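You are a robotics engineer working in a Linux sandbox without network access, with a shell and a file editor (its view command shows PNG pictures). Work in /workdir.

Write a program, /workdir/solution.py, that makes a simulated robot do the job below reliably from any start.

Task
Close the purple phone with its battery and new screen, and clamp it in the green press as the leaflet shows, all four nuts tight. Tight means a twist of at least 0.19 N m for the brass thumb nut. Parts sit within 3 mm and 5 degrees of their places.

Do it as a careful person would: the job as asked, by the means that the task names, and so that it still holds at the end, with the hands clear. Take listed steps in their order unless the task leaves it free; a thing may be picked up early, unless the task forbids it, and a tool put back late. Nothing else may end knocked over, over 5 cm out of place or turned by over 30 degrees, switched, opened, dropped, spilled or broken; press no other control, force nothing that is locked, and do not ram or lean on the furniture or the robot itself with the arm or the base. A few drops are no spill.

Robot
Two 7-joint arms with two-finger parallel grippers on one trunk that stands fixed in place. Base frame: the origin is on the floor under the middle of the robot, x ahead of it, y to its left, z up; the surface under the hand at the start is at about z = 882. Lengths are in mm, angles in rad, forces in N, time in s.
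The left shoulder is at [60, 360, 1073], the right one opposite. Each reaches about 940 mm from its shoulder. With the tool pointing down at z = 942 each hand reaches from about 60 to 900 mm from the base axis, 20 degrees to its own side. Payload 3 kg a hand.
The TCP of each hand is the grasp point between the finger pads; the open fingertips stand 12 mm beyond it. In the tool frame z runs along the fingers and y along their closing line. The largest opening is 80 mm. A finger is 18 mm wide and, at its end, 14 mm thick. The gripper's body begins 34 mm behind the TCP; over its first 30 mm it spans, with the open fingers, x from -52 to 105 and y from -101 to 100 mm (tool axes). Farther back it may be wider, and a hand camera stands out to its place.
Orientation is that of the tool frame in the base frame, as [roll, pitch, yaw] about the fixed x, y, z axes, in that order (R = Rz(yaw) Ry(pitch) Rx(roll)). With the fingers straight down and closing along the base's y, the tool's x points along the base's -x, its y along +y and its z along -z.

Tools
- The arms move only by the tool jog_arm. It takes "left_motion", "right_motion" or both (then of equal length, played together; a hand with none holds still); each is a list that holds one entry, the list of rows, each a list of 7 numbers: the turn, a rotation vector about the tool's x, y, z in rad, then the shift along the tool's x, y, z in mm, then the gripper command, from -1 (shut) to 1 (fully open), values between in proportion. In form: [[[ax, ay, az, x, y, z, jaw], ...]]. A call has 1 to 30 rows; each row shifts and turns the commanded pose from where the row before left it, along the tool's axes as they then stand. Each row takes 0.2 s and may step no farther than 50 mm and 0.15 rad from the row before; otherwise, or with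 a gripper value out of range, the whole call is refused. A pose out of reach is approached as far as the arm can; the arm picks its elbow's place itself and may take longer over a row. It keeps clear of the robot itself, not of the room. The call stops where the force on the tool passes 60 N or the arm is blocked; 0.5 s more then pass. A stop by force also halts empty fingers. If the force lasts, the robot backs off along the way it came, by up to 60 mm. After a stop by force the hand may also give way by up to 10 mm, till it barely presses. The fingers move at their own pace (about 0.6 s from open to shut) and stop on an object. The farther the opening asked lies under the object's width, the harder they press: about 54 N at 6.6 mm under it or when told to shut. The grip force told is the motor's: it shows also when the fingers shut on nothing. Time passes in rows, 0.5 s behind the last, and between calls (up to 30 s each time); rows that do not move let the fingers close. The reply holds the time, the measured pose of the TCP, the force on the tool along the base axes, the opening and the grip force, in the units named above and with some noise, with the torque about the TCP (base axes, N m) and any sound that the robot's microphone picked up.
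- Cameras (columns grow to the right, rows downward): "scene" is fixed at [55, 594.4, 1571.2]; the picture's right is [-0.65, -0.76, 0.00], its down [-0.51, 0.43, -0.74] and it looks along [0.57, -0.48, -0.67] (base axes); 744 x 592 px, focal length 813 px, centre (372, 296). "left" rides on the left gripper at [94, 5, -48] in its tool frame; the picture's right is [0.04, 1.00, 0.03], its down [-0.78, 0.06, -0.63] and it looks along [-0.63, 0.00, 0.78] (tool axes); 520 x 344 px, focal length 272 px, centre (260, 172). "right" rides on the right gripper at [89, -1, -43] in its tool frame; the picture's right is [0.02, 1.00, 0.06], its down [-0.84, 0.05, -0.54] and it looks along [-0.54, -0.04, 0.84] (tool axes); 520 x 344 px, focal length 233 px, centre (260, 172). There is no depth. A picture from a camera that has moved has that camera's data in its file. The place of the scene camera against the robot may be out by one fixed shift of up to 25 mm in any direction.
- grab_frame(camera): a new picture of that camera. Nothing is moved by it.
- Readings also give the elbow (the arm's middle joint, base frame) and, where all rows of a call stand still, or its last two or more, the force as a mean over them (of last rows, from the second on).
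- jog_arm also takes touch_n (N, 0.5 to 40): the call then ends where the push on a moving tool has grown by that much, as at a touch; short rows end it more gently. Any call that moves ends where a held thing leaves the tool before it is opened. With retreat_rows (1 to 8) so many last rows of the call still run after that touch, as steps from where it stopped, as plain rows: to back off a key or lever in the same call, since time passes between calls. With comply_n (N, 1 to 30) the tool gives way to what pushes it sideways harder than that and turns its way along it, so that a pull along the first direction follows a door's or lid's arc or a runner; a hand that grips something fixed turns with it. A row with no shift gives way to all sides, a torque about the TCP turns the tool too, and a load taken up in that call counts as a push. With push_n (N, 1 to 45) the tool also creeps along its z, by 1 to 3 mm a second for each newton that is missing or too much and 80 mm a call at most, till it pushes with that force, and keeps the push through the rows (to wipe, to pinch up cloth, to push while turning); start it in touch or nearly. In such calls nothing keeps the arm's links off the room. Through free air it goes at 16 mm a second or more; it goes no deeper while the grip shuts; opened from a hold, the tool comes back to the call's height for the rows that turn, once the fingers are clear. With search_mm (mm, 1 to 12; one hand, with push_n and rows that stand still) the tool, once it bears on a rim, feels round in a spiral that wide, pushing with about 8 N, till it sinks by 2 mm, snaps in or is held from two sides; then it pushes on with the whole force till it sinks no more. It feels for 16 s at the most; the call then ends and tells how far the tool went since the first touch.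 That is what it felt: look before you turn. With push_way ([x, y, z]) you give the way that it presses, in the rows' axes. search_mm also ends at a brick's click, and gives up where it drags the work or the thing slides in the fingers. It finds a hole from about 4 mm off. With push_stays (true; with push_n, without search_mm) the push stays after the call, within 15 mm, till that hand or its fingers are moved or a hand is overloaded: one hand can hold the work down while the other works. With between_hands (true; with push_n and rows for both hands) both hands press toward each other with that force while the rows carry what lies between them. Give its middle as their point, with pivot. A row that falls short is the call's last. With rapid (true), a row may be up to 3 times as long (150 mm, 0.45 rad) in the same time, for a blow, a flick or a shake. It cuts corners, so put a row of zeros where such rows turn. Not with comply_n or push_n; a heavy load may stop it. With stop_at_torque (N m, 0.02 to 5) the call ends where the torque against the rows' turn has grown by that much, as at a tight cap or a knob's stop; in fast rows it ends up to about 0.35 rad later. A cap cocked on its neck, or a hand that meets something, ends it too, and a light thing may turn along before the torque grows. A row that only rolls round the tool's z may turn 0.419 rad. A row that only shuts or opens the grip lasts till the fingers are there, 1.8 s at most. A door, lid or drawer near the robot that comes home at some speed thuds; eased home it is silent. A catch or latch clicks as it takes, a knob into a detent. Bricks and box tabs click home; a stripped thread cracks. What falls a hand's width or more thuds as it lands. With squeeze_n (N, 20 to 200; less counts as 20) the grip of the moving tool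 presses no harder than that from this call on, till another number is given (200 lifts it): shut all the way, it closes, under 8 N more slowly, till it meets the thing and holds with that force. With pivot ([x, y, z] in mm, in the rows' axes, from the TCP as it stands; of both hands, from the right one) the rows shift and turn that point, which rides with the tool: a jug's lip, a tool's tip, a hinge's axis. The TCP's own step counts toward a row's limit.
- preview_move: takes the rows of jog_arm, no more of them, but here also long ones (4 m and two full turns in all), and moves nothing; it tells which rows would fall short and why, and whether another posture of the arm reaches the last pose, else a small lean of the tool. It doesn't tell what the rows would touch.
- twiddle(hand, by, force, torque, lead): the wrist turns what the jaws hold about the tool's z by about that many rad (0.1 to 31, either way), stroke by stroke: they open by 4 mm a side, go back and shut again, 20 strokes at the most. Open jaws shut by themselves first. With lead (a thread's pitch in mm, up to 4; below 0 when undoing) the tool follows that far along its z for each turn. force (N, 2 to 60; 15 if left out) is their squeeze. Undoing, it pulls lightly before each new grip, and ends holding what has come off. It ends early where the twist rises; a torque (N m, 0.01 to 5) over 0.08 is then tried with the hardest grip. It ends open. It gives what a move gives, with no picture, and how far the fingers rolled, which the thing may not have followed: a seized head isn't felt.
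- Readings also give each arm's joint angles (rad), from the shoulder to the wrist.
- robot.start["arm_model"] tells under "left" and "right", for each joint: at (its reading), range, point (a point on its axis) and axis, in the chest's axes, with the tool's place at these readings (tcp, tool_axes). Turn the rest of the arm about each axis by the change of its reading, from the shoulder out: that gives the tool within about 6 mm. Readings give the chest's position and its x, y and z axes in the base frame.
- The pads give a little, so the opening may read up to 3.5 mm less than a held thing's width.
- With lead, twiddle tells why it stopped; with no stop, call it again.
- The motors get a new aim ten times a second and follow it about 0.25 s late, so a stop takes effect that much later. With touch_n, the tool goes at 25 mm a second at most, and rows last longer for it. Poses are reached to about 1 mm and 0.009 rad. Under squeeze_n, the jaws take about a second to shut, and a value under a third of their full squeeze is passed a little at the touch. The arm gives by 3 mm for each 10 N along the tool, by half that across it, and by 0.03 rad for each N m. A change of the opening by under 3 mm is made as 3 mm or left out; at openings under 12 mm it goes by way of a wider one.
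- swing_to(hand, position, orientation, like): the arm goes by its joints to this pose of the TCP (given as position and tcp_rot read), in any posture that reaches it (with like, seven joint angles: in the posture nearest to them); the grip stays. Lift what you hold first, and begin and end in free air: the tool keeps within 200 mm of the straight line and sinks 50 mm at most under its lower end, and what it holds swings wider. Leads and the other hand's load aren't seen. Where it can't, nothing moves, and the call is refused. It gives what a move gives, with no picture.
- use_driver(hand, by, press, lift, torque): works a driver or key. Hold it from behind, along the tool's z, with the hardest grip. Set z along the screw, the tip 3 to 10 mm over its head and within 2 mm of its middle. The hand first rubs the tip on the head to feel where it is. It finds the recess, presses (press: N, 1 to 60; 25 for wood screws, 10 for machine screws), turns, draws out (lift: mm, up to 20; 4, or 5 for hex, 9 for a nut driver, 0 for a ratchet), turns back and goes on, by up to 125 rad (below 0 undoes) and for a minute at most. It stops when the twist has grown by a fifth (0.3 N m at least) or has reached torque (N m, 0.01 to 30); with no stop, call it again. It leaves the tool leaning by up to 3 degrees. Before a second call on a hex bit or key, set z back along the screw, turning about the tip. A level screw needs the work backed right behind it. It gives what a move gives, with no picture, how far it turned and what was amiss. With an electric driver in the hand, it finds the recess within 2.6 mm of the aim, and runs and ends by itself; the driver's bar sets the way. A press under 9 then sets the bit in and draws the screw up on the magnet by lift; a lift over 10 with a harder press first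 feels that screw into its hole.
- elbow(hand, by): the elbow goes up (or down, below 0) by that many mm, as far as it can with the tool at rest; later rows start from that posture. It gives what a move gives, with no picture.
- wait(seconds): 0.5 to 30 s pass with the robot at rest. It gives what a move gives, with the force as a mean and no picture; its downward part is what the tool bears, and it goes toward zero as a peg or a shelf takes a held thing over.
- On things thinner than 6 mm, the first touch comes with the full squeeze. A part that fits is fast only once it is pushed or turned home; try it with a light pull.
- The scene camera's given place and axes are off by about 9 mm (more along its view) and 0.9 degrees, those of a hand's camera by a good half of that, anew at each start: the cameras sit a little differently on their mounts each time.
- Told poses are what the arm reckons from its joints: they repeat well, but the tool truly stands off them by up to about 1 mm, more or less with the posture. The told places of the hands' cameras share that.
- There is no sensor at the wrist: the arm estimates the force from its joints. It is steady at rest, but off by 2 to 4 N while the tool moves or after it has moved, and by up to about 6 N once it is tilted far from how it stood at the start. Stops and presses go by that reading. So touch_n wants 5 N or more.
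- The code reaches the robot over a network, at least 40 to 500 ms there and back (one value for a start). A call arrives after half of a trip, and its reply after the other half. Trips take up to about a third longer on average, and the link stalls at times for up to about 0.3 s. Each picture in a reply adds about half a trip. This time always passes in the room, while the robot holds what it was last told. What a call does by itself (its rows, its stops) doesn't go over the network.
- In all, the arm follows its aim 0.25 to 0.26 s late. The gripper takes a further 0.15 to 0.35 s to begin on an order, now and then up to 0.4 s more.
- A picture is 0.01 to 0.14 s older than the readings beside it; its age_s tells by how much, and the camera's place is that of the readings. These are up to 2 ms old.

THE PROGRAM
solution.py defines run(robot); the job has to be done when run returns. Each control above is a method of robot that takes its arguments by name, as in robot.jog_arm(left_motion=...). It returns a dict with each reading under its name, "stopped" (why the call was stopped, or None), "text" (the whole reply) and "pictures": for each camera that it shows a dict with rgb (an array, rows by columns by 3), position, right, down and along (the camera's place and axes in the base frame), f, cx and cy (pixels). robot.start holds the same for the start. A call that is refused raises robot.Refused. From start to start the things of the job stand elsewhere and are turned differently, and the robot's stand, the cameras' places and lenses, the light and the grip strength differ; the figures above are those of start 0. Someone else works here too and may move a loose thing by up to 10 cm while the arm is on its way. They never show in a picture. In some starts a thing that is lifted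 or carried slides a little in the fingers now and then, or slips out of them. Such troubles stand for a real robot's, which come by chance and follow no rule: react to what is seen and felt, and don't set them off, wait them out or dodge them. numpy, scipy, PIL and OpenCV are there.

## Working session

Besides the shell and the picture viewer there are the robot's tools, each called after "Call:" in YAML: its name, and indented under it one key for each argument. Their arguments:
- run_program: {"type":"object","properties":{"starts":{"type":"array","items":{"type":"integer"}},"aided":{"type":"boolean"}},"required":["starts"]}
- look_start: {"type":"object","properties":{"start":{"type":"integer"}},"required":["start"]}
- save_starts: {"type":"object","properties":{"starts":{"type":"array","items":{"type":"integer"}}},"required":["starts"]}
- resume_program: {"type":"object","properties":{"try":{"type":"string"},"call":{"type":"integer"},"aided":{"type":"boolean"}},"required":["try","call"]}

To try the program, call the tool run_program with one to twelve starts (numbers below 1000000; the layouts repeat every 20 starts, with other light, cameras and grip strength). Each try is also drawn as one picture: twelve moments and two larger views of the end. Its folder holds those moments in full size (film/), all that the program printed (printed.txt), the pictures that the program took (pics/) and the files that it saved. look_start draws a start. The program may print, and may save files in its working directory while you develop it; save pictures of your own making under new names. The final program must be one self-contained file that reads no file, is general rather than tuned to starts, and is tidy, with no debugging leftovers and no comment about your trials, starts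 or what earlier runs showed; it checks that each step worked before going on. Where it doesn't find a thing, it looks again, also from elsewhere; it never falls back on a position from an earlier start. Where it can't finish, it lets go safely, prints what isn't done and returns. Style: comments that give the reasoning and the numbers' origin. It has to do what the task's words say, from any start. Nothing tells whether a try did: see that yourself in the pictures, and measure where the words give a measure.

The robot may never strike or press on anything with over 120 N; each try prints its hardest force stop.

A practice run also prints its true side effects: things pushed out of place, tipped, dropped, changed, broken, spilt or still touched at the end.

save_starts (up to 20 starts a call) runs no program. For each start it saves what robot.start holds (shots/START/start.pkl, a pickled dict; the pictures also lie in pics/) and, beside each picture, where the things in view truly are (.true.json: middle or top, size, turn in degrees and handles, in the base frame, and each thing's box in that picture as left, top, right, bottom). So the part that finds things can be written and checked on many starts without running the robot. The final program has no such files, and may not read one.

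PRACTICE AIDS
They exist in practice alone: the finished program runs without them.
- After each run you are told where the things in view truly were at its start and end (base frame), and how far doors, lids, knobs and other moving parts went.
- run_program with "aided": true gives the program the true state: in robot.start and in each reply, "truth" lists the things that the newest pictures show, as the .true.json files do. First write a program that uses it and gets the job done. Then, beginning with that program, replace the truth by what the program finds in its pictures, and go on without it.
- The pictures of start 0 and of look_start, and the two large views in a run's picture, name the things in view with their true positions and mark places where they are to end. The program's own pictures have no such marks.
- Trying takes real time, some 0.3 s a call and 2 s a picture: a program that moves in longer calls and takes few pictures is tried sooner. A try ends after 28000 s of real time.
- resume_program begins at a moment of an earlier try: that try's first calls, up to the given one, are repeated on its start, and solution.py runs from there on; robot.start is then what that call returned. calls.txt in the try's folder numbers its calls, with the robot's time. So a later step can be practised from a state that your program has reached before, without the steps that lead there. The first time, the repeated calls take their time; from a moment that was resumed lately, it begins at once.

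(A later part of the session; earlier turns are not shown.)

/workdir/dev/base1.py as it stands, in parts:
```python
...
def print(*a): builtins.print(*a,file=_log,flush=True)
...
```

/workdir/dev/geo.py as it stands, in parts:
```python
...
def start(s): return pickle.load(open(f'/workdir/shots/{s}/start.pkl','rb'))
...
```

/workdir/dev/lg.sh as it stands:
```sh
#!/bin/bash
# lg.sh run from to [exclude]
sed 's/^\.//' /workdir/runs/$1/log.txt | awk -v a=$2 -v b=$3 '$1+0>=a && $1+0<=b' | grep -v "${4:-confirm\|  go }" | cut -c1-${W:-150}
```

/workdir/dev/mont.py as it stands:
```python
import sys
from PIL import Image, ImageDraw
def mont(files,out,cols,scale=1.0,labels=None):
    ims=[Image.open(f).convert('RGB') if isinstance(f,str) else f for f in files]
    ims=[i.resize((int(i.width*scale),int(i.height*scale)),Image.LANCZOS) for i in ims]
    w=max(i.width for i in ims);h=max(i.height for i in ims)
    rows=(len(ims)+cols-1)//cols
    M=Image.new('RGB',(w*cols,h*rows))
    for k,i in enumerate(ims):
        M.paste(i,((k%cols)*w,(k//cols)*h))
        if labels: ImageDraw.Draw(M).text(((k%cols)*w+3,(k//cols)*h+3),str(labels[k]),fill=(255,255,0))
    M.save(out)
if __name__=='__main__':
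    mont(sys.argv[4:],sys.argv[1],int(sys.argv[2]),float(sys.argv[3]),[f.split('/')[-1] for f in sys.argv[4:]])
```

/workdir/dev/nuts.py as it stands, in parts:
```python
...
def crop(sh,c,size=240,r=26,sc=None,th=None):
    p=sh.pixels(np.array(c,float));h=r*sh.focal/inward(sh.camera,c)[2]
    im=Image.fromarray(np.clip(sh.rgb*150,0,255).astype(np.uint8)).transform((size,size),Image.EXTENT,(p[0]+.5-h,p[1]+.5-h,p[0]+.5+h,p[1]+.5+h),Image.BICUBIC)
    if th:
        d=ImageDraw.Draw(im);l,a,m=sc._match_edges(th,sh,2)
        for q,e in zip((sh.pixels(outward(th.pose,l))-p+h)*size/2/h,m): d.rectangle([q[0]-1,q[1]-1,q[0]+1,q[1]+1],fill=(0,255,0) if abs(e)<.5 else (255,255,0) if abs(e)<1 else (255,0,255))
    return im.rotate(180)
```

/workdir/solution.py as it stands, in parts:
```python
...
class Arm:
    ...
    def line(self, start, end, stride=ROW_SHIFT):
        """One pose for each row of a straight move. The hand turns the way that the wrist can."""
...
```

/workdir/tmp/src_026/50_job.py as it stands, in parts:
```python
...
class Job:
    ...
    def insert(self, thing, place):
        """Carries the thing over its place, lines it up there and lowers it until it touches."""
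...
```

```bash
cd /workdir && cp tmp/final_027.py solution.py && cat > dev/tl.py <<'E'
import sys
# compact timeline: one line per group that ends with a picture
for d in sys.argv[1:2]:
    lo,hi=(int(sys.argv[2]),int(sys.argv[3])) if len(sys.argv)>2 else (0,9999)
    t0=0;out=[];line=[]
    for l in open('runs/%s/calls.txt'%d):
        p=l.split();n=int(p[0]);t=float(p[1]);nm=p[3]
        if lo<=n<=hi:
            line.append('[P%d]'%n if nm=='grab_frame' else ('%.1f'%(t-t0) if nm=='jog_arm' else nm[:2]+'%.1f'%(t-t0))+(' '+' '.join(p[4:]) if p[4:] else ''))
        t0=t
    print(' '.join(line))
E
python dev/tl.py 027_start203 30 600; echo; python dev/tl.py 027_start208 30 600; python - <<'E'
import pickle,numpy as np,glob
def load(d):
    f=open(d+'/rec.pkl','rb');R=[]
    while 1:
        try:R.append(pickle.load(f))
        except EOFError:return R
for d in sorted(glob.glob('runs/026_*')+glob.glob('runs/028_*')):
    R=load(d);o=[]
    for n,(name,k,r) in enumerate(R):
        if name=='jog_arm':
            h='left' if 'left_motion' in k else 'right'
            F=np.array(r[h+'_ft_force']);o.append((round(np.linalg.norm(F)),n,F.round().astype(int).tolist(),k.get('stop_at_torque'),k.get('touch_n'),k.get('squeeze_n')))
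    print(d,sorted(o,key=lambda x:-x[0])[:4])
E
```

```text
[P30] 3.3 [P32] 2.2 [P34] 2.8 [P36] 5.2 [P38] 2.1 [P40] 3.0 2.1 1.6 4.6 [P45] 2.0 [P47] 4.1 2.0 1.6 1.4 [P52] 2.2 [P54] 2.1 [P56] 3.0 1.8 1.7 3.7 [P61] 2.0 [P63] 3.5 2.3 1.6 2.0 [P68] 3.3 [P70] 2.2 [P72] 3.1 2.3 1.5 5.9 [P77] 2.3 [P79] 2.2 2.0 1.6 1.4 [P84] 2.2 [P86] 2.0 [P88] 2.8 2.1 1.6 3.6 [P93] 2.1 [P95] 3.0 2.0 1.6 2.0 [P100] 3.4 [P102] 2.1 [P104] 2.8 2.0 1.6 6.6 [P109] 2.0 [P111] 2.6 2.1 1.5 1.4 [P116] 2.7 [P118] 4.5 [P120] 3.1 1.6 1.5 4.8 [P125] 1.8 [P127] 4.4 2.9 1.6 1.9 [P132] 3.9 sw1.7 3.4 [P136] 2.7 [P138] 3.1 2.3 1.7 5.3 [P143] 1.8 [P145] 3.6 2.0 1.7 1.7 [P150] 2.6 [P152] 2.4 [P154] 2.8 2.5 1.7 4.4 [P159] 2.0 [P161] 3.7 2.0 1.7 1.7 [P166] 2.7 [P168] 2.4 [P170] 3.0 2.4 1.6 5.9 [P175] 1.9 [P177] 4.1 1.6 1.5 2.1 [P182] 2.7 [P184] 2.3 [P186] 3.2 2.5 1.6 4.4 [P191] 1.9 [P193] 3.6 1.8 1.7 1.7 [P198] 2.4 [P200] 2.8 [P202] 3.1 1.6 1.5 5.0 [P207] 1.8 [P209] 2.0 4.7 1.4 1.3 1.4 6.9 2.4 [P217] 2.2 4.7 1.4 1.2 1.4 1.5 6.8 [P225] 2.7 [P227] 2.3 [P229] 3.0 1.7 1.7 4.1 [P234] 1.9 [P236] 2.2 4.6 1.4 1.2 2.4 1.4 6.8 [P244] 2.5 [P246] 2.3 [P248] 3.0 1.3 1.6 5.7 [P253] 1.9 [P255] 2.2 4.6 1.3 1.2 2.3 1.4 7.0 [P263] 2.9 [P265] 2.3 [P267] 2.9 1.7 1.5 4.9 [P272] 1.8 [P274] 2.2 4.6 1.4 1.2 2.0 1.4 6.6 [P282] 1.6 [P284] 2.6 [P286] 3.0 2.3 3.7 1.6 3.6 2.3 3.6 1.3 3.6 2.2 3.6 1.4 3.7 2.2 3.6 1.4 3.6 2.1 3.6 1.6 1.6 6.8 [P309] 2.6 [P311] 3.0 2.0 3.6 1.3 3.7 2.3 3.7 2.0 3.6 2.3 3.6 1.6 3.6 2.1 3.7 1.9 3.7 2.2 3.7 1.7 1.4 6.8 [P334] 2.5 [P336] 2.9 2.3 3.7 1.9 3.7 2.0 3.8 1.8 3.6 2.2 3.6 1.7 3.6 2.0 3.5 1.6 3.7 2.0 3.6 2.1 1.3 7.0 [P359] 3.0 [P361] 2.9 2.0 3.5 2.3 3.6 2.2 4.3 1.9 3.5 2.1 3.5 1.7 3.7 2.3 3.6 1.6 3.6 2.1 4.8 1.5 1.3 6.7 [P384] 2.6 [P386] 3.0 1.6 7.0 1.8 1.4 1.4 1.7 7.0 2.2 1.4 1.4 1.6 7.8 2.0 1.4 1.5 1.5 4.9 [P405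] 2.6 [P407] 3.0 1.6 7.4 1.7 1.5 1.4 1.5 7.1 1.9 1.3 1.4 1.7 7.6 1.7 2.7 1.3 1.4 1.4 4.6 [P427] 2.4 [P429] 3.1 1.5 7.0 1.8 1.4 1.4 1.8 7.0 2.0 1.3 1.4 1.6 8.6 2.6 1.5 1.5 1.4 5.2 [P448] 2.9 [P450] 3.2 1.4 7.0 2.0 1.4 1.4 1.6 6.9 2.0 1.6 1.3 1.9 5.3 1.9 2.3 1.4 1.4 1.5 4.0 [P470] 2.2 [P472] 3.1 1.5 1.8 1.7 2.9 1.4 1.4 1.8 [P481] 2.7 [P483] 3.0 1.6 3.7 1.8 2.3 1.4 1.4 2.0 [P492] 2.0 [P494] 2.8 1.6 1.6 1.9 2.4 1.3 1.4 1.6 [P503] 3.4 [P505] 3.1 1.6 3.8 1.8 2.9 1.4 1.5 3.2 sw6.4

[P30] 2.7 [P32] 1.6 [P34] 1.4 [P36] 5.3 [P38] 2.0 [P40] 2.2 1.6 1.2 4.3 [P45] 1.5 [P47] 3.7 0.9 1.2 1.5 [P52] 1.6 [P54] 1.9 [P56] 2.3 1.6 1.1 3.4 [P61] 1.4 [P63] 3.1 1.6 1.1 1.0 [P68] 2.6 [P70] 1.4 [P72] 2.4 1.6 1.2 6.2 [P77] 1.7 [P79] 1.7 1.6 1.2 5.3 [P84] 1.7 [P86] 2.1 [P88] 2.5 1.5 1.2 3.6 [P93] 1.4 [P95] 2.6 1.1 1.2 1.0 [P100] 3.0 [P102] 1.9 [P104] 2.3 1.4 1.1 6.4 [P109] 1.4 [P111] 2.4 1.2 1.1 1.5 [P116] 2.2 [P118] 3.0 [P120] 2.5 1.1 1.2 4.6 [P125] 1.2 [P127] 3.6 2.4 1.1 1.5 [P132] 1.9 [P134] 2.0 [P136] 2.5 1.4 1.1 5.0 [P141] 1.2 [P143] 2.8 1.7 1.2 1.2 [P148] 3.3 sw1.1 3.0 [P152] 1.9 [P154] 2.2 1.4 1.2 4.4 [P159] 1.3 [P161] 3.1 1.9 1.2 1.8 [P166] 2.3 [P168] 2.3 [P170] 2.3 1.3 1.2 6.0 [P175] 1.2 [P177] 2.8 1.6 1.2 1.7 [P182] 2.4 [P184] 2.2 [P186] 2.4 1.4 1.2 4.4 [P191] 1.3 [P193] 3.1 1.2 1.2 1.3 [P198] 1.6 [P200] 2.0 [P202] 2.4 1.2 1.2 4.7 [P207] 1.2 [P209] 1.6 1.3 1.0 0.8 1.0 1.3 [P216] 1.5 4.1 1.0 0.8 1.4 1.0 6.5 1.0 [P225] 1.8 [P227] 2.0 [P229] 2.5 1.3 1.2 3.6 [P234] 1.2 [P236] 1.8 4.2 1.0 0.8 1.6 1.0 6.5 0.8 [P245] 1.9 [P247] 1.8 [P249] 2.5 1.1 1.2 5.4 [P254] 1.3 [P256] 1.6 4.2 1.0 0.7 1.0 1.0 6.6 1.1 [P265] 2.2 [P267] 1.7 [P269] 2.4 1.2 1.1 4.0 [P274] 1.2 [P276] 1.8 4.2 0.9 0.8 1.4 1.0 6.5 [P284] 1.1 [P286] 1.7 [P288] 2.3 1.7 3.0 1.0 3.2 1.8 3.9 1.0 3.2 1.7 3.2 1.0 3.6 1.8 3.2 1.3 3.1 1.8 4.1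 1.2 3.1 1.8 1.2 1.2 1.0 1.6 [P315] 1.9 [P317] 2.2 2.0 3.2 1.4 3.2 1.7 4.4 1.6 3.2 1.8 3.9 1.0 3.2 1.8 3.5 1.2 3.2 1.8 3.9 1.2 1.0 6.6 [P340] 1.5 [P342] 2.3 1.5 3.2 1.4 3.2 1.8 3.5 1.2 3.2 1.6 3.1 1.6 3.2 1.8 3.2 1.6 3.2 1.7 4.0 1.2 1.0 6.7 1.2 [P366] 1.8 [P368] 2.4 1.6 3.2 1.5 3.2 1.6 3.2 1.1 3.2 1.8 3.2 1.1 3.2 1.6 3.3 0.9 3.2 1.8 3.9 1.2 1.0 4.8 [P391] 1.3 [P393] 2.3 0.9 5.2 1.4 1.6 1.0 0.9 1.6 [P402] 1.8 [P404] 2.2 1.0 3.2 1.3 2.1 0.9 1.0 1.4 [P413] 2.0 [P415] 2.4 1.2 3.6 1.3 2.1 0.9 1.0 1.2 8.1 1.3 2.5 0.9 1.0 2.6 [P430] 1.6 [P432] 2.4 1.2 7.0 1.8 1.0 0.9 1.2 6.6 1.8 1.0 0.9 1.4 7.4 2.4 1.0 1.0 1.0 5.1 [P451] 1.4 [P453] 2.4 1.0 1.1 1.4 2.4 1.0 1.0 1.2 1.1 1.3 2.0 1.0 1.0 1.4 [P468] 1.5 [P470] 2.5 1.1 5.6 1.5 2.0 1.0 1.7 3.4 sw5.8
runs/026_start135 [(19, 444, [-4, -5, 17], 0.32000000000000006, None, None), (18, 518, [-6, -4, 17], 0.38, None, None), (18, 564, [-5, -4, 16], None, None, None), (18, 582, [-4, 0, 17], None, None, None)]
runs/026_start150 [(29, 413, [-12, 7, 26], 0.4, None, None), (24, 397, [-11, 7, 20], 0.35000000000000003, None, None), (24, 600, [-6, 4, 23], None, None, None), (23, 476, [-10, 2, 20], 0.37, None, None)]
runs/026_start152 [(22, 506, [-6, 3, 21], None, None, None), (21, 652, [-4, 2, 21], None, None, None), (19, 458, [-6, 3, 18], 0.36, None, None), (19, 543, [-6, 2, 18], 0.35, None, None)]
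runs/026_start156 [(17, 440, [-3, -5, 16], 0.38, None, None), (17, 505, [-2, -4, 16], None, None, None), (15, 445, [-2, -4, 14], 0.33999999999999997, None, None), (15, 450, [-3, -4, 14], 0.33999999999999997, None, None)]
runs/028_start203 [(22, 399, [-10, 3, 20], 0.34, None, None), (22, 464, [-6, 1, 21], None, None, None), (21, 458, [-5, 1, 21], None, None, None), (20, 389, [-7, -2, 18], 0.4, None, None)]
runs/028_start208 [(33, 423, [-17, 9, 28], None, None, None), (29, 412, [-7, 11, 26], None, None, None), (19, 390, [-2, 6, 18], None, None, None), (19, 401, [-6, 4, 18], None, None, None)]
```

```bash
cd /workdir && cat > solution.py <<'E'
def run(robot):
    t=robot.start["text"]
    print("\n".join(l[:300] for l in t.split("\n") if not l.startswith(("right_","chest","truth")))[:1500])
    r=robot.grab_frame(camera="left")
    print([(x["name"][-6:],x["centre"],x["tilt"],x["yaw"]) for x in r["truth"] if x["name"][-3:] in("nut","ess","ate")])
E
```

```text
(no output)
```

Call:
resume_program:
  try: "027_start208"
  call: 211
  aided: true

```text
start 208: the program ran to its end; ended at 302 s after 1 calls; force stops 1, the hardest at 60 N; side effects: pr nut is still touched; picture: runs/029_start208/film.png
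truly, at the start (base frame, mm): green screen press middle [415.0, 86.0, 900.0], turned 11.0 degrees; red press pad middle [402.0, -140.0, 886.0], turned -14.0 degrees; open purple phone middle [475.0, 213.0, 888.0], turned -7.0 degrees; pouch battery middle [594.0, -189.0, 885.0], turned -164.0 degrees; replacement screen middle [422.0, -58.0, 884.0], turned -14.0 degrees; red press pad middle [583.0, -280.0, 886.0], turned -7.0 degrees; pressure plate middle [612.0, -48.0, 899.0], turned 83.0 degrees; nylon spacer middle [677.0, 166.0, 880.0], turned 145.0 degrees; nylon spacer middle [694.0, 112.0, 880.0], turned 135.0 degrees; nylon spacer middle [524.0, -59.0, 875.0], turned 1.0 degrees; nylon spacer middle [651.0, 185.0, 880.0], turned -78.0 degrees; brass thumb nut middle [634.0, 152.0, 883.0], turned -138.0 degrees; brass thumb nut middle [625.0, 106.0, 883.0], turned -139.0 degrees; brass thumb nut middle [601.0, 193.0, 883.0], turned 28.0 degrees; brass thumb nut middle [585.0, 107.0, 883.0], turned -113.0 degrees; bath lid middle [506.0, -496.0, 986.0], turned to -0.0 degrees (shut 0.0, open 105.0)
truly, at the end (base frame, mm): green screen press middle [414.0, 86.0, 900.0], turned 11.0 degrees; pressure plate middle [414.0, 86.0, 922.0], turned 11.0 degrees; nylon spacer middle [473.0, 139.0, 918.0], turned 166.0 degrees; nylon spacer middle [354.0, 34.0, 918.0], turned 169.0 degrees; nylon spacer middle [340.0, 114.0, 918.0], turned 18.0 degrees; nylon spacer middle [489.0, 58.0, 918.0], turned -75.0 degrees; brass thumb nut middle [634.0, 152.0, 883.0], turned -138.0 degrees; brass thumb nut middle [625.0, 106.0, 883.0], turned -139.0 degrees; brass thumb nut middle [601.0, 193.0, 883.0], turned 28.0 degrees; brass thumb nut middle [339.0, 113.0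, 933.0], turned -78.0 degrees; phone mat middle [475.0, 213.0, 878.0], turned -97.0 degrees; screen mat middle [413.0, -98.0, 877.0], turned -104.0 degrees; bath lid middle [506.0, -496.0, 986.0], turned to -0.0 degrees (shut 0.0, open 105.0); bath run key middle [403.0, -546.0, 923.0], slid to -0.0 (shut 0.0, open 2.0); ultrasonic cleaning bath middle [480.0, -493.0, 927.0], turned -97.0 degrees; corroded circuit board middle [336.0, -314.0, 873.0], turned 122.0 degrees
truly, parts that move: bath lid turns from 0 (shut) to 105 (open) degrees: -0 at the start, -0 to -0 on the way, -0 at the end; bath run key slides from 0 (shut) to 2 (open) mm: -0 at the start, -0 to -0 on the way, -0 at the end
time: 301.6
left_position: [340.3, 113.8, 941.0]
left_tcp_rot: [3.136, 0.005, -2.553]
left_ft_force: [0.8, 3.5, -1.6]
left_ft_torque: [-0.18, -0.11, 0.12]
left_gripper_width: 23.6
left_finger_force: 65.4
left_joint angles: [0.278, -0.339, 0.482, 2.775, 0.236, 0.688, 1.14]
left_elbow: [14.9, 333.0, 1395.1]
left joints allow a turn about the tool's z of: [5.76, -1.571]
stops so far: 1, the hardest at 60 N
stopped in row 4 (left hand): the force on the tool passed its limit at 60 N (the readings are from after the stop); the commanded pose is now the measured one
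[(' press', [414.0, 86.0, 900.0], 0, 11.0), (' plate', [414.0, 86.0, 922.0], 0, 11.0), ('mb nut', [634.0, 152.0, 883.0], 0, -138.0), ('mb nut', [625.0, 106.0, 883.0], 0, -139.0), ('mb nut', [601.0, 193.0, 883.0], 0, 28.0), ('mb nut', [339.0, 113.0, 933.0], 0, -78.0)]
```

Call:
resume_program:
  try: "027_start208"
  call: 210
  aided: true

```text
start 208: the program ran to its end; ended at 300 s after 1 calls; force stops 0; side effects: pr nut is still touched; picture: runs/030_start208/film.png
truly, at the start (base frame, mm): green screen press middle [415.0, 86.0, 900.0], turned 11.0 degrees; red press pad middle [402.0, -140.0, 886.0], turned -14.0 degrees; open purple phone middle [475.0, 213.0, 888.0], turned -7.0 degrees; pouch battery middle [594.0, -189.0, 885.0], turned -164.0 degrees; replacement screen middle [422.0, -58.0, 884.0], turned -14.0 degrees; red press pad middle [583.0, -280.0, 886.0], turned -7.0 degrees; pressure plate middle [612.0, -48.0, 899.0], turned 83.0 degrees; nylon spacer middle [677.0, 166.0, 880.0], turned 145.0 degrees; nylon spacer middle [694.0, 112.0, 880.0], turned 135.0 degrees; nylon spacer middle [524.0, -59.0, 875.0], turned 1.0 degrees; nylon spacer middle [651.0, 185.0, 880.0], turned -78.0 degrees; brass thumb nut middle [634.0, 152.0, 883.0], turned -138.0 degrees; brass thumb nut middle [625.0, 106.0, 883.0], turned -139.0 degrees; brass thumb nut middle [601.0, 193.0, 883.0], turned 28.0 degrees; brass thumb nut middle [585.0, 107.0, 883.0], turned -113.0 degrees; bath lid middle [506.0, -496.0, 986.0], turned to -0.0 degrees (shut 0.0, open 105.0)
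truly, at the end (base frame, mm): green screen press middle [415.0, 86.0, 900.0], turned 11.0 degrees; pressure plate middle [415.0, 85.0, 922.0], turned 11.0 degrees; nylon spacer middle [474.0, 139.0, 918.0], turned 167.0 degrees; nylon spacer middle [356.0, 32.0, 918.0], turned 159.0 degrees; nylon spacer middle [339.0, 112.0, 918.0], turned 12.0 degrees; nylon spacer middle [490.0, 59.0, 918.0], turned -76.0 degrees; brass thumb nut middle [634.0, 152.0, 883.0], turned -138.0 degrees; brass thumb nut middle [625.0, 106.0, 883.0], turned -139.0 degrees; brass thumb nut middle [601.0, 193.0, 883.0], turned 28.0 degrees; brass thumb nut middle [340.0, 110.0, 935.0], turned -58.0 degrees; phone mat middle [475.0, 213.0, 878.0], turned -97.0 degrees; screen mat middle [413.0, -98.0, 877.0], turned -104.0 degrees; bath lid middle [506.0, -496.0, 986.0], turned to -0.0 degrees (shut 0.0, open 105.0); bath run key middle [403.0, -546.0, 923.0], slid to -0.0 (shut 0.0, open 2.0); ultrasonic cleaning bath middle [480.0, -493.0, 927.0], turned -97.0 degrees; corroded circuit board middle [336.0, -314.0, 873.0], turned 122.0 degrees
truly, parts that move: bath lid turns from 0 (shut) to 105 (open) degrees: -0 at the start, -0 to -0 on the way, -0 at the end; bath run key slides from 0 (shut) to 2 (open) mm: -0 at the start, -0 to -0 on the way, -0 at the end
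time: 300.3
left_position: [340.6, 111.4, 942.2]
left_tcp_rot: [3.14, 0.004, -2.19]
left_ft_force: [1.8, 1.3, 6.1]
left_ft_torque: [0.06, 0.02, 0.18]
left_gripper_width: 23.6
left_finger_force: 65.4
left_joint angles: [0.222, -0.347, 0.545, 2.768, 0.274, 0.695, 1.477]
left_elbow: [9.9, 327.0, 1394.1]
left joints allow a turn about the tool's z of: [6.109, -1.222]
[(' press', [415.0, 86.0, 900.0], 0, 11.0), (' plate', [415.0, 85.0, 922.0], 0, 11.0), ('mb nut', [634.0, 152.0, 883.0], 0, -138.0), ('mb nut', [625.0, 106.0, 883.0], 0, -139.0), ('mb nut', [601.0, 193.0, 883.0], 0, 28.0), ('mb nut', [340.0, 110.0, 935.0], 1, -58.0)]
```

```bash
cd /workdir && grep -l "passed its limit" runs/0[12]*/log.txt | head -20; grep -h -B2 "passed its limit" runs/02*/log.txt | cut -c1-200 | head -20
```

```text
runs/013_start101/log.txt
runs/013_start104/log.txt
runs/019_start135/log.txt
runs/021_start130/log.txt
.340 1011   go left <441.1 84.1 954.8 h59.1 t0.0> [-0.3 0.1 0.3] [-1.6 -2.0 -3.2]
344 1018   down -0.60 [0.9 -0.8 0.6] [3.1 -2.5 2.9] [-1. -1. -8.] h127 t0 | [1.3 0.2 3.6] [-1. -1. -8.] h-160 t0 pull 0.00 
353 1036   STOP stopped in row 12 (left hand): the force on the tool passed its limit at 60 N (the readings are from after the stop); the commanded pose is now the me
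```

Call:
resume_program:
  try: "027_start203"
  call: 283
  aided: true

```text
start 203: the program ran to its end; ended at 560 s after 1 calls; force stops 1, the hardest at 60 N; side effects: none; picture: runs/031_start203/film.png
truly, at the start (base frame, mm): green screen press middle [452.0, 94.0, 918.0], turned -3.0 degrees; red press pad middle [465.0, -119.0, 904.0], turned -4.0 degrees; open purple phone middle [497.0, 214.0, 906.0], turned 0.0 degrees; pouch battery middle [646.0, -167.0, 902.0], turned -18.0 degrees; replacement screen middle [471.0, -30.0, 903.0], turned -4.0 degrees; red press pad middle [640.0, -253.0, 903.0], turned -4.0 degrees; pressure plate middle [637.0, -24.0, 917.0], turned 100.0 degrees; nylon spacer middle [681.0, 120.0, 898.0], turned -22.0 degrees; nylon spacer middle [679.0, 166.0, 898.0], turned 125.0 degrees; nylon spacer middle [651.0, 111.0, 898.0], turned 15.0 degrees; nylon spacer middle [662.0, 224.0, 898.0], turned 10.0 degrees; brass thumb nut middle [716.0, 192.0, 901.0], turned -149.0 degrees; brass thumb nut middle [607.0, 108.0, 901.0], turned -125.0 degrees; brass thumb nut middle [615.0, 220.0, 901.0], turned -23.0 degrees; brass thumb nut middle [640.0, 156.0, 901.0], turned -51.0 degrees; press parts mat middle [657.0, -26.0, 895.0], turned -94.0 degrees
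truly, at the end (base frame, mm): green screen press middle [452.0, 93.0, 918.0], turned -3.0 degrees; red press pad middle [453.0, 94.0, 906.0], turned -3.0 degrees; pressure plate middle [452.0, 94.0, 941.0], turned -3.0 degrees; nylon spacer middle [519.0, 47.0, 936.0], turned -25.0 degrees; nylon spacer middle [380.0, 56.0, 936.0], turned 120.0 degrees; nylon spacer middle [384.0, 139.0, 936.0], turned 0.0 degrees; nylon spacer middle [524.0, 131.0, 936.0], turned 7.0 degrees; brass thumb nut middle [525.0, 131.0, 952.0], turned -16.0 degrees; brass thumb nut middle [385.0, 139.0, 952.0], turned 21.0 degrees; brass thumb nut middle [380.0, 56.0, 952.0], turned 102.0 degrees; brass thumb nut middle [520.0, 47.0, 952.0], turned 93.0 degrees; phone mat middle [497.0, 214.0, 896.0], turned -90.0 degrees; screen mat middle [468.0, -74.0, 895.0], turned -94.0 degrees; press parts mat middle [657.0, -26.0, 895.0], turned -94.0 degrees; bath lid middle [574.0, -471.0, 1004.0], turned to -0.0 degrees (shut 0.0, open 105.0); bath run key middle [473.0, -526.0, 941.0], slid to -0.0 (shut 0.0, open 2.0)
truly, parts that move: bath lid turns from 0 (shut) to 105 (open) degrees: -0 at the start, -0 to -0 on the way, -0 at the end; bath run key slides from 0 (shut) to 2 (open) mm: -0 at the start, -0 to -0 on the way, -0 at the end
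time: 559.5
left_position: [441.0, 94.1, 1025.6]
left_tcp_rot: [3.138, 0.003, 3.084]
left_ft_force: [-0.3, 0.2, 1.7]
left_ft_torque: [-0.09, -0.02, -0.05]
left_gripper_width: 79.9
left_finger_force: 0.0
left_joint angles: [-0.127, -0.255, 0.721, 2.407, 0.202, 0.937, 0.398]
left_elbow: [47.0, 303.0, 1394.0]
left joints allow a turn about the tool's z of: [4.189, -2.269]
stops so far: 1, the hardest at 60 N
[(' press', [452.0, 93.0, 918.0], 0, -3.0), (' plate', [452.0, 94.0, 941.0], 0, -3.0), ('mb nut', [525.0, 131.0, 952.0], 0, -16.0), ('mb nut', [385.0, 139.0, 952.0], 0, 21.0), ('mb nut', [380.0, 56.0, 952.0], 0, 102.0), ('mb nut', [520.0, 47.0, 952.0], 0, 93.0)]
```

Call:
resume_program:
  try: "027_start203"
  call: 212
  aided: true

```text
start 203: the program ran to its end; ended at 406 s after 1 calls; force stops 0; side effects: pr nut is still touched; picture: runs/032_start203/film.png
truly, at the start (base frame, mm): green screen press middle [452.0, 94.0, 918.0], turned -3.0 degrees; red press pad middle [465.0, -119.0, 904.0], turned -4.0 degrees; open purple phone middle [497.0, 214.0, 906.0], turned 0.0 degrees; pouch battery middle [646.0, -167.0, 902.0], turned -18.0 degrees; replacement screen middle [471.0, -30.0, 903.0], turned -4.0 degrees; red press pad middle [640.0, -253.0, 903.0], turned -4.0 degrees; pressure plate middle [637.0, -24.0, 917.0], turned 100.0 degrees; nylon spacer middle [681.0, 120.0, 898.0], turned -22.0 degrees; nylon spacer middle [679.0, 166.0, 898.0], turned 125.0 degrees; nylon spacer middle [651.0, 111.0, 898.0], turned 15.0 degrees; nylon spacer middle [662.0, 224.0, 898.0], turned 10.0 degrees; brass thumb nut middle [716.0, 192.0, 901.0], turned -149.0 degrees; brass thumb nut middle [607.0, 108.0, 901.0], turned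 -125.0 degrees; brass thumb nut middle [615.0, 220.0, 901.0], turned -23.0 degrees; brass thumb nut middle [640.0, 156.0, 901.0], turned -51.0 degrees; press parts mat middle [657.0, -26.0, 895.0], turned -94.0 degrees
truly, at the end (base frame, mm): green screen press middle [452.0, 93.0, 918.0], turned -3.0 degrees; red press pad middle [453.0, 93.0, 906.0], turned -3.0 degrees; pressure plate middle [452.0, 93.0, 941.0], turned -3.0 degrees; nylon spacer middle [520.0, 47.0, 936.0], turned -25.0 degrees; nylon spacer middle [380.0, 55.0, 936.0], turned 120.0 degrees; nylon spacer middle [384.0, 138.0, 936.0], turned 0.0 degrees; nylon spacer middle [524.0, 131.0, 936.0], turned 7.0 degrees; brass thumb nut middle [716.0, 192.0, 901.0], turned -149.0 degrees; brass thumb nut middle [384.0, 138.0, 955.0], turned 21.0 degrees; brass thumb nut middle [615.0, 221.0, 901.0], turned -23.0 degrees; brass thumb nut middle [640.0, 156.0, 901.0], turned -51.0 degrees; phone mat middle [497.0, 214.0, 896.0], turned -90.0 degrees; screen mat middle [468.0, -74.0, 895.0], turned -94.0 degrees; bath lid middle [574.0, -471.0, 1004.0], turned to -0.0 degrees (shut 0.0, open 105.0); bath run key middle [473.0, -526.0, 941.0], slid to -0.0 (shut 0.0, open 2.0); corroded circuit board middle [394.0, -335.0, 891.0], turned -85.0 degrees
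truly, parts that move: bath lid turns from 0 (shut) to 105 (open) degrees: -0 at the start, -0 to -0 on the way, -0 at the end; bath run key slides from 0 (shut) to 2 (open) mm: -0 at the start, -0 to -0 on the way, -0 at the end
time: 404.7
left_position: [384.1, 137.9, 964.1]
left_tcp_rot: [3.137, 0.001, -0.801]
left_ft_force: [0.1, 0.8, 1.1]
left_ft_torque: [-0.12, 0.03, 0.04]
left_gripper_width: 24.8
left_finger_force: 57.0
left_joint angles: [0.939, -0.318, -0.354, 2.698, -0.154, 0.75, -3.229]
left_elbow: [68.0, 397.0, 1397.0]
left joints allow a turn about the tool's z of: [1.047, -5.585]
[(' press', [452.0, 93.0, 918.0], 0, -3.0), (' plate', [452.0, 93.0, 941.0], 0, -3.0), ('mb nut', [716.0, 192.0, 901.0], 0, -149.0), ('mb nut', [384.0, 138.0, 955.0], 1, 21.0), ('mb nut', [615.0, 221.0, 901.0], 0, -23.0), ('mb nut', [640.0, 156.0, 901.0], 0, -51.0)]
```

```bash
cd /workdir && for f in runs/019_start135/log.txt runs/021_start130/log.txt; do echo $f; grep -B8 -A4 "passed its limit" $f | grep -v " go " | cut -c1-190; done; echo; grep -h " pull " runs/02[4-8]*/log.txt | awk '{print ($4>0.4)}' | sort | uniq -c
```

```text
runs/019_start135/log.txt
145 233   press True 0.82 [-0.2 0.1 0.0 -0.0 -0.0 -0.1] <429.8 -12.3 873.7 h-18.7 t0.2> TRUE 430 -12 873 h-19 t0
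145 233 ADD spacer
.147 236   confirm spacer 1 0.93 0.85 <373.9 -211.1 885.4 h-18.7 t0.0>
147 236   grasp <373.9 -211.1 898.6 h-18.7 t0.0> clear 0.92 room 230.62 merit 5.92
149 238   lies [0.93, 0.9] <373.7 -211.3 885.9 h-18.7 t0.0> TRUE 373 -210 885 h-154 t0
150 241   short -0.33 [-0.0 0.2 0.3 4.4 -0.8 0.7] [-1.4 1.3 1.9]
151 242   STOP stopped in row 1 (right hand): the force on the tool passed its limit at 77 N (the readings are from after the stop); the commanded pose is now the me
151 242   gripped 17.80 18.51 19.50
153 249 TROUBLE the spacer is not between the fingers
runs/021_start130/log.txt
324 983 TRY 20 0 -1
.326 985   STOP stopped in row 4 (left hand): the force on the tool changed by as much as was asked; the commanded pose now lies on the row's line, as far along as th
329 991   down 0.30 [-0.1 -0.3 -0.3] [0.0 -2.4 -0.8] [-0. -0. -9.] h-144 t0 | [0.1 -0.5 3.1] [-0. -0. -9.] h-70 t0 pull 0.10 
339 1010 off [-0. -0. -8.] h126 t0 [1.3 -3.8 -1.4] 24.60 [0.0 -0.1 0.3]
339 1010 TRY 20 1.70 0
344 1018   down -0.60 [0.9 -0.8 0.6] [3.1 -2.5 2.9] [-1. -1. -8.] h127 t0 | [1.3 0.2 3.6] [-1. -1. -8.] h-160 t0 pull 0.00 
353 1036   STOP stopped in row 12 (left hand): the force on the tool passed its limit at 60 N (the readings are from after the stop); the commanded pose is now the me
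354 1037 off [-0.  0. -9.] h36 t5 [-0.8 -2.1 -3.3] 25.00 [-0.0 0.6 -0.1]
354 1037 TRY 20 -1.70 0
359 1046   down 0.40 [-1.9 -0.6 -0.4] [-2.7 -1.7 2.9] [-0.  0. -9.] h36 t4 | [0.4 -2.9 3.4] [-0. -0. -9.] h110 t0 pull 0.00 

     84 0
```

```bash
cd /workdir && for s in 200 201 202 204; do echo "== $s"; python dev/tl.py 027_start$s 195 340 | sed 's/\[P\([0-9]*\)\]/|\1|/g'; done
```

```text
== 200
2.7 1.5 1.5 4.5 |199| 1.8 |201| 3.5 1.5 1.4 1.7 |206| 2.1 |208| 6.2 |210| 3.0 1.5 1.5 6.9 1.7 |216| 1.7 |218| 2.1 4.5 1.3 1.1 1.3 1.3 6.8 |226| 2.5 |228| 2.3 |230| 2.9 1.4 1.5 4.1 |235| 1.7 |237| 2.1 4.5 1.2 1.1 1.9 1.4 6.8 |245| 2.3 |247| 2.3 |249| 2.9 1.5 1.5 5.5 |254| 1.7 |256| 1.9 4.5 1.3 1.0 1.5 1.3 6.9 1.1 |265| 2.7 |267| 2.2 |269| 2.7 1.4 1.5 4.1 |274| 1.7 |276| 2.1 4.6 1.3 1.0 1.5 1.3 6.7 |284| 1.5 |286| 2.5 |288| 2.9 1.9 3.9 1.5 3.5 2.1 4.7 1.7 3.5 2.1 3.5 1.3 3.5 1.9 3.5 1.9 3.5 2.1 5.1 1.5 1.3 6.9 |311| 2.6 |313| 2.6 1.9 3.5 1.9 3.5 1.9 3.5 1.9 3.4 1.9 5.1 1.5 3.9 1.9 3.5 1.5 3.5 1.8 4.3 1.5 1.3 6.9 |336| 2.4 |338| 2.9 1.9
== 201
1.8 1.5 1.8 |198| 2.2 |200| 4.2 |202| 2.9 1.4 1.5 5.6 |207| 1.8 |209| 2.5 4.6 1.4 1.2 2.0 1.4 7.0 1.1 |218| 2.3 |220| 2.4 |222| 3.0 1.6 1.6 3.9 |227| 1.7 |229| 2.4 4.5 1.4 1.2 2.0 1.5 7.0 |237| 2.4 |239| 2.4 |241| 2.9 1.4 1.6 5.5 |246| 1.9 |248| 2.4 4.5 1.4 1.4 2.0 1.5 7.0 1.3 |257| 2.7 |259| 2.4 |261| 3.0 1.3 1.6 4.1 |266| 1.8 |268| 2.3 4.6 1.4 1.2 2.3 1.3 6.7 |276| 1.6 |278| 2.4 |280| 3.2 1.9 3.4 1.6 3.7 1.9 4.5 1.7 3.6 2.1 3.6 1.8 3.6 2.0 3.5 1.4 3.7 1.9 4.4 1.6 3.7 1.9 2.5 1.5 1.3 1.9 |307| 2.4 |309| 3.0 2.2 3.5 1.4 3.9 2.2 4.8 2.0 3.7 2.1 4.0 1.7 3.7 1.9 4.3 1.3 3.7 2.0 1.9 1.5 1.4 2.3 |332| 2.4 |334| 2.8 2.1 3.6 1.7 3.5 2.1
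== 202
1.5 1.3 1.8 |198| 2.3 |200| 2.3 |202| 2.6 1.5 1.2 4.3 |207| 1.4 |209| 3.0 2.0 1.3 2.0 |214| 2.3 |216| 1.9 |218| 2.6 1.4 1.3 5.9 |223| 1.4 |225| 2.9 1.9 1.2 1.8 |230| 2.4 |232| 2.1 |234| 2.4 1.3 1.2 4.1 |239| 1.3 |241| 3.1 1.3 1.3 2.0 |246| 1.8 |248| 5.7 |250| 2.6 1.3 1.2 6.8 2.1 |256| 1.3 |258| 1.7 4.3 1.0 0.9 1.1 6.7 2.0 |266| 1.9 4.3 1.0 0.9 1.7 1.1 6.0 |274| 2.1 |276| 3.2 |278| 2.6 1.3 1.2 3.9 |283| 1.4 |285| 1.6 4.3 1.1 0.8 1.3 1.1 6.2 |293| 1.9 |295| 1.9 |297| 2.4 1.3 1.2 5.3 |302| 1.4 |304| 1.6 4.3 1.1 0.9 1.3 1.0 6.3 |312| 2.1 |314| 1.9 |316| 2.6 1.2 1.3 1.2 1.2 1.1 1.9 |324| 1.3 |326| 2.7 |328| 1.9 |330| 2.4 1.3 1.3 4.4 |335| 1.4 |337| 1.8 4.3 1.1
== 204
|195| 2.7 1.9 1.4 4.7 |200| 1.5 |202| 3.3 1.3 1.3 1.6 |207| 2.1 |209| 2.0 |211| 2.7 1.3 1.4 4.9 |216| 1.5 |218| 1.8 4.4 1.1 0.9 2.2 1.1 6.8 0.9 |227| 2.3 |229| 2.0 |231| 2.7 1.3 1.3 4.4 |236| 1.5 |238| 1.9 4.3 1.2 0.9 1.3 1.2 6.7 |246| 2.1 |248| 2.0 |250| 2.4 1.4 1.3 5.4 |255| 1.5 |257| 1.7 4.3 1.2 0.9 1.2 1.1 6.8 1.1 |266| 2.5 |268| 2.5 |270| 2.6 1.4 1.3 3.9 |275| 1.5 |277| 1.8 4.3 1.2 0.9 1.7 1.2 6.5 |285| 1.3 |287| 2.1 |289| 2.7 1.9 3.1 1.6 3.3 1.8 3.8 1.4 3.3 1.7 3.9 1.1 3.4 1.9 3.4 1.1 3.3 2.2 3.3 1.3 3.4 1.9 2.1 1.9 1.1 1.6 |316| 2.1 |318| 2.5 1.9 3.4 1.9 3.4 1.7 3.4 1.8 3.3 2.0 3.3 1.6 3.3 1.8 3.3 1.3 3.4 1.7 3.3 1.2 1.1 6.8
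```

Call:
resume_program:
  try: "027_start203"
  call: 219
  aided: true

```text
start 203: the program ran to its end; ended at 425 s after 1 calls; force stops 1, the hardest at 60 N; side effects: pr nut is still touched; picture: runs/033_start203/film.png
truly, at the start (base frame, mm): green screen press middle [452.0, 94.0, 918.0], turned -3.0 degrees; red press pad middle [465.0, -119.0, 904.0], turned -4.0 degrees; open purple phone middle [497.0, 214.0, 906.0], turned 0.0 degrees; pouch battery middle [646.0, -167.0, 902.0], turned -18.0 degrees; replacement screen middle [471.0, -30.0, 903.0], turned -4.0 degrees; red press pad middle [640.0, -253.0, 903.0], turned -4.0 degrees; pressure plate middle [637.0, -24.0, 917.0], turned 100.0 degrees; nylon spacer middle [681.0, 120.0, 898.0], turned -22.0 degrees; nylon spacer middle [679.0, 166.0, 898.0], turned 125.0 degrees; nylon spacer middle [651.0, 111.0, 898.0], turned 15.0 degrees; nylon spacer middle [662.0, 224.0, 898.0], turned 10.0 degrees; brass thumb nut middle [716.0, 192.0, 901.0], turned -149.0 degrees; brass thumb nut middle [607.0, 108.0, 901.0], turned -125.0 degrees; brass thumb nut middle [615.0, 220.0, 901.0], turned -23.0 degrees; brass thumb nut middle [640.0, 156.0, 901.0], turned -51.0 degrees; press parts mat middle [657.0, -26.0, 895.0], turned -94.0 degrees
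truly, at the end (base frame, mm): green screen press middle [452.0, 93.0, 918.0], turned -3.0 degrees; red press pad middle [453.0, 93.0, 906.0], turned -3.0 degrees; pressure plate middle [452.0, 93.0, 941.0], turned -3.0 degrees; nylon spacer middle [520.0, 47.0, 936.0], turned -25.0 degrees; nylon spacer middle [380.0, 55.0, 936.0], turned 120.0 degrees; nylon spacer middle [384.0, 138.0, 936.0], turned 0.0 degrees; nylon spacer middle [524.0, 131.0, 936.0], turned 7.0 degrees; brass thumb nut middle [716.0, 192.0, 901.0], turned -149.0 degrees; brass thumb nut middle [384.0, 138.0, 952.0], turned 22.0 degrees; brass thumb nut middle [615.0, 221.0, 901.0], turned -23.0 degrees; brass thumb nut middle [640.0, 156.0, 901.0], turned -51.0 degrees; phone mat middle [497.0, 214.0, 896.0], turned -90.0 degrees; screen mat middle [468.0, -74.0, 895.0], turned -94.0 degrees; bath lid middle [574.0, -471.0, 1004.0], turned to -0.0 degrees (shut 0.0, open 105.0); bath run key middle [473.0, -526.0, 941.0], slid to -0.0 (shut 0.0, open 2.0); corroded circuit board middle [394.0, -335.0, 891.0], turned -85.0 degrees
truly, parts that move: bath lid turns from 0 (shut) to 105 (open) degrees: -0 at the start, -0 to -0 on the way, -0 at the end; bath run key slides from 0 (shut) to 2 (open) mm: -0 at the start, -0 to -0 on the way, -0 at the end
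time: 424.1
left_position: [384.3, 138.0, 961.5]
left_tcp_rot: [-3.14, 0.005, -0.806]
left_ft_force: [-0.6, -0.3, -3.2]
left_ft_torque: [-0.12, 0.06, 0.11]
left_gripper_width: 24.8
left_finger_force: 57.0
left_joint angles: [0.908, -0.305, -0.319, 2.7, -0.145, 0.744, -3.239]
left_elbow: [68.0, 392.0, 1398.0]
left joints allow a turn about the tool's z of: [1.047, -5.585]
stops so far: 1, the hardest at 60 N
[(' press', [452.0, 93.0, 918.0], 0, -3.0), (' plate', [452.0, 93.0, 941.0], 0, -3.0), ('mb nut', [716.0, 192.0, 901.0], 0, -149.0), ('mb nut', [384.0, 138.0, 952.0], 0, 22.0), ('mb nut', [615.0, 221.0, 901.0], 0, -23.0), ('mb nut', [640.0, 156.0, 901.0], 0, -51.0)]
```

```bash
cd /workdir && cp tmp/final_027.py solution.py && ls runs/027_start208/pics | grep png | sed -n '85,100p' | tr '\n' ' '; grep -c grab_frame runs/027_start208/calls.txt; awk '$4=="grab_frame"{i++; if($1>=198&&$1<=216)print i,$1}' runs/027_start208/calls.txt | tr '\n' ';'; cat dev/off.py | cut -c1-200; W=170 bash dev/lg.sh 028_start208 198 222
```

```text
304_left.png 306_left.png 308_left.png 313_left.png 315_left.png 324_left.png 326_left.png 328_left.png 358_left.png 360_left.png 385_left.png 387_left.png 412_left.png 415_left.png 439_left.png 441_left.png 107
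66 198;67 200;68 202;69 207;70 209;71 216;"""offline helpers"""
import glob,pickle,sys,json,time
sys.path.insert(0,'/workdir/dev')
from mont import mont
from PIL import Image, ImageDraw
for _f in sorted(glob.glob('/workdir/src/[1-8]*.py')): exec(compile(open(_f).read(),_f,'exec'))
np.set_printoptions(precision=2,suppress=True,linewidth=220)
def note(*a,**k): pass
def toolpose(st,h):
    T=np.eye(4);T[:3,3]=st[h+'_position'];T[:3,:3]=Rotation.from_euler('xyz',st[h+'_tcp_rot']).as_matrix();return T
def mkshot(p,eye,h): return Shot(p,eye,toolpose(p['state'],h),p['state'][h+'_gripper_width'])
def tpose(t): return shift(*t['centre'][:2],t['foot_top_z'][0])@turn(z=np.radians(t['yaw']))
MODELS=dict(press=PRESS,pad=PAD,phone=PHONE,battery=BATTERY,screen=SCREEN,plate=PLATE,spacer=SPACER,nut=NUT)
def truth(s):
    T={}
    for s in(s%20,s%20+20):
      for c in ['scene','left','right']:
        for t in json.load(open(f'/workdir/shots/{s}/pics/000_{c}.true.json'))['things']:
            if 'yaw' in t and t['name'].split()[-1] in MODELS and not any(u['name']==t['name'] and np.linalg.norm(np.subtract(u['centre'],t['centre']))<6 for u in T.values()): T[len(T)]=t
    return list(T.values())
def truescene(s):
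    sc=Scene();T=truth(s);sc.things=[Thing(MODELS[t['name'].split()[-1]],tpose(t)) for t in T]
    sc.scale=[t for t in T if t['name'].endswith('press')][0]['size'][0]/176;return sc
def draw(sc,things,shot,k=2,crop=False):
    im=Image.fromarray(np.clip(shot.rgb*150,0,255).astype(np.uint8)).resize((shot.rgb.shape[1]*k,shot.rgb.shape[0]*k),Image.BICUBIC);d=ImageDraw.Draw(im);A=[]
    for t in things:
        l,a,m=sc._match_edges(t,shot,2)
        for p,e in zip((shot.pixels(outward(t.pose,l))+.5)*k-.5,m):
            d.rectangle([p[0],p[1],p[0]+1,p[1]+1],fill=(0,255,0) if abs(e)<.5 else (255,255,0) if abs(e)<1 else (255,0,255));A.append(p)
    if crop and A: A=np.array(A);im=im.crop((*(A.min(0)-25),*(A.max(0)+25)))
    return im.rotate(180)
def load(run):
    f=open(glob.glob(f'/workdir/runs/{run}')[0]+'/rec.pkl','rb');R=[]
    while 1:
        try:R.append(pickle.load(f))
        except EOFError:break
    for r in R:
        for p in (r[2].get('pictures') or {}).values(): p['rgb']=cv2.imdecode(np.frombuffer(p['rgb'],np.uint8),1)
    return R
from replay import snapshots
def restore(R,e,after=False):
    sc=Scene();sc.scale,sc.bench,sc.back=e['scale'],e['bench'],e['back']
    for n,p,l in e['things']: t=Thing(MODELS[n.split()[-1]],p);t.loose=l;sc.things.append(t)
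    th=Thing(MODELS[e['name'].split()[-1]],e['after' if after else 'before']);sc.things.append(th);eye=Eye();shots=[]
    for n,told,tool,op,err,grey in e['shots']:
        eye.error,eye.grey=err,grey;sh=Shot(list(R[n][2]['pictures'].values())[0],eye,tool,op);sh.told=told;shots.append(sh)
    return sc,th,shots
def ortho(sh,pose,L,W,z,k=6):
    g=np.stack(np.meshgrid(np.arange(-L/2,L/2,1/k),np.arange(W/2,-W/2,-1/k),[z]),-1)[:,:,0]
    return Image.fromarray(np.clip(sample(sh.rgb,sh.pixels(outward(pose,g)))*150,0,255).astype(np.uint8))
K=np.array([1,1,1,1e3,1e3,1e3])
198 283   press 0.85 [0.0 -0.2 -0.0 0.0 -0.0 -1.4] <415.0 85.7 871.5 h11.3 t0.1> TRUE 415 86 872 h11 t0
198 283   inspect 0.84 [0.21 0.73] [-0.2 -0.6 -0.5 0.0 -0.0 0.0] TRUE 474 139 914 h167 t0
198 283 ADD nut
200 285   grasp <586.8 106.8 889.8 h10.0 t0.0> clear 4.43 room 85.07 merit 9.40
202 287   lies [0.86, 0.95] <586.1 106.6 875.8 h-0.0 t0.0> TRUE 585 107 877 h-113 t0
203 290   short 0.21 [-0.3 0.6 -0.2 -0.6 0.0 -0.1] [1.4 0.9 0.9]
204 291   gripped 24.70 26.21 65.00
207 297   held 0.76 [-0.0 0.2 -0.2 -0.0 0.0 0.0] 24.70 65.40 TRUE 339 112 964 h-69 t0
207 297   press 0.91 [-0.1 -0.1 -0.0 -0.0 -0.0 0.3] <415.0 85.6 871.5 h11.3 t0.1> TRUE 415 86 872 h11 t0
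209 298   held 0.82 [-0.0 0.2 -0.1 -0.0 0.0 0.0] 24.70 65.40 TRUE 339 112 933 h-69 t0
209 298   press 0.87 [-0.1 -0.0 0.0 -0.0 -0.0 0.6] <414.9 85.6 871.5 h11.4 t0.1> TRUE 415 86 872 h11 t0
209 298   off [0.00 0.00] [-0.3 0.6 -0.0 -1.2 1.9 -0.3]
210 300   STOP stopped in row 4 (left hand): the force on the tool changed by as much as was asked; the commanded pose now lies on the row's line, as far along as th
210 300   down -1.21 [0.2 0.3 1.2 1.0 1.9 -0.3] [0.0 0.3 0.5] 24.70
211 304   stroke 5.03 0.80 False <338.9 112.5 941.2 h126.7 t0.1> [-4.4 0.3 3.3] -3.22 24.70 TRUE 339 112 926 h6 t0
212 305   pull 0.00 [-2.0 -1.9 -4.6]
218 316   press 0.86 [-0.0 0.2 -0.0 -0.0 -0.0 0.9] <414.8 85.8 871.5 h11.4 t0.1> TRUE 414 86 872 h12 t0
218 316 ADD nut
220 318   grasp <626.0 106.1 889.7 h20.0 t0.0> clear 6.18 room 35.77 merit 9.85
222 320   lies [0.88, 0.95] <625.4 106.2 875.1 h0.0 t0.0> TRUE 625 106 877 h-139 t0
```

```bash
cd /workdir && ls runs/027_start208/pics | grep png | tr '\n' ' ' | sed 's/_left.png//g;s/_right.png/r/g'; echo; cat runs/027_start208/pics/$(ls runs/027_start208/pics | grep json | sed -n 72p); cat dev/mont.py
```

```text
000 000r 000_scene.png 002r 004 006r 009 014 016 019 021 023 026 031r 033r 036r 038r 040r 043r 046r 048r 055r 057r 063r 066r 068r 074r 077r 083r 085r 088r 095r 097r 103r 106r 108r 114r 116r 122r 124r 127r 133r 135r 140r 143r 145r 151r 153r 159r 161r 163r 169r 171r 176r 181 183 189 191 196 198 201 206 208 214 216 218 224 226 231 233 236 241 243 251 261 263 265 270 272 282 284 286 292 294 304 306 308 313 315 324 326 328 358 360 385 387 412 415 439 441 451 453 462 464 480 482 502 504 519 522 
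{"position": [294.6, 38.0, 1021.6], "right": [-0.8244, 0.5653, -0.0276], "down": [0.4369, 0.6667, 0.6039], "along": [0.3599, 0.4858, -0.7966], "f": 229.3, "cx": 260.0, "cy": 172.0, "age_s": 0.032}import sys
from PIL import Image, ImageDraw
def mont(files,out,cols,scale=1.0,labels=None):
    ims=[Image.open(f).convert('RGB') if isinstance(f,str) else f for f in files]
    ims=[i.resize((int(i.width*scale),int(i.height*scale)),Image.LANCZOS) for i in ims]
    w=max(i.width for i in ims);h=max(i.height for i in ims)
    rows=(len(ims)+cols-1)//cols
    M=Image.new('RGB',(w*cols,h*rows))
    for k,i in enumerate(ims):
        M.paste(i,((k%cols)*w,(k//cols)*h))
        if labels: ImageDraw.Draw(M).text(((k%cols)*w+3,(k//cols)*h+3),str(labels[k]),fill=(255,255,0))
    M.save(out)
if __name__=='__main__':
    mont(sys.argv[4:],sys.argv[1],int(sys.argv[2]),float(sys.argv[3]),[f.split('/')[-1] for f in sys.argv[4:]])
```

```bash
cd /workdir && rm -f tmp/a.png && python - <<'E'
import sys,glob;sys.path.insert(0,'dev')
from mont import mont
from PIL import Image
ims=[];lab=[]
for run in('027_start208','028_start208'):
    F=sorted(f for f in glob.glob(f'runs/{run}/pics/*.png') if '/000_' not in f)
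    for i in (68,69,70):
        f=F[i-1];ims.append(Image.open(f).rotate(180).crop((110,20,410,260)));lab.append(run[:3]+f[-13:]);print(f,open(f[:-4]+'.json').read()[:200])
mont(ims,'tmp/a.png',3,1.6,lab)
E
```

```text
runs/027_start208/pics/236_left.png {"position": [502.0, 100.3, 972.4], "right": [-0.016, 0.9995, -0.028], "down": [0.796, 0.0297, 0.6046], "along": [0.6051, -0.0126, -0.7961], "f": 229.3, "cx": 260.0, "cy": 172.0, "age_s": 0.028}
runs/027_start208/pics/241_left.png {"position": [294.6, 38.0, 1021.6], "right": [-0.8244, 0.5653, -0.0276], "down": [0.4369, 0.6667, 0.6039], "along": [0.3599, 0.4858, -0.7966], "f": 229.3, "cx": 260.0, "cy": 172.0, "age_s": 0.032}
runs/027_start208/pics/243_left.png {"position": [294.7, 39.2, 991.8], "right": [-0.8241, 0.5657, -0.0282], "down": [0.4371, 0.6669, 0.6035], "along": [0.3602, 0.485, -0.7969], "f": 229.3, "cx": 260.0, "cy": 172.0, "age_s": 0.03}
runs/028_start208/pics/235_left.png {"position": [504.0, 86.1, 972.3], "right": [-0.1931, 0.9807, -0.0307], "down": [0.7785, 0.1722, 0.6035], "along": [0.5971, 0.0926, -0.7968], "f": 229.3, "cx": 260.0, "cy": 172.0, "age_s": 0.042}
runs/028_start208/pics/241_left.png {"position": [295.1, 40.3, 1023.3], "right": [-0.8261, 0.5625, -0.0319], "down": [0.4339, 0.6713, 0.6009], "along": [0.3594, 0.4826, -0.7987], "f": 229.3, "cx": 260.0, "cy": 172.0, "age_s": 0.023}
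runs/028_start208/pics/243_left.png {"position": [295.0, 40.4, 993.1], "right": [-0.826, 0.5627, -0.032], "down": [0.4338, 0.6711, 0.6012], "along": [0.3598, 0.4827, -0.7985], "f": 229.3, "cx": 260.0, "cy": 172.0, "age_s": 0.031}
```

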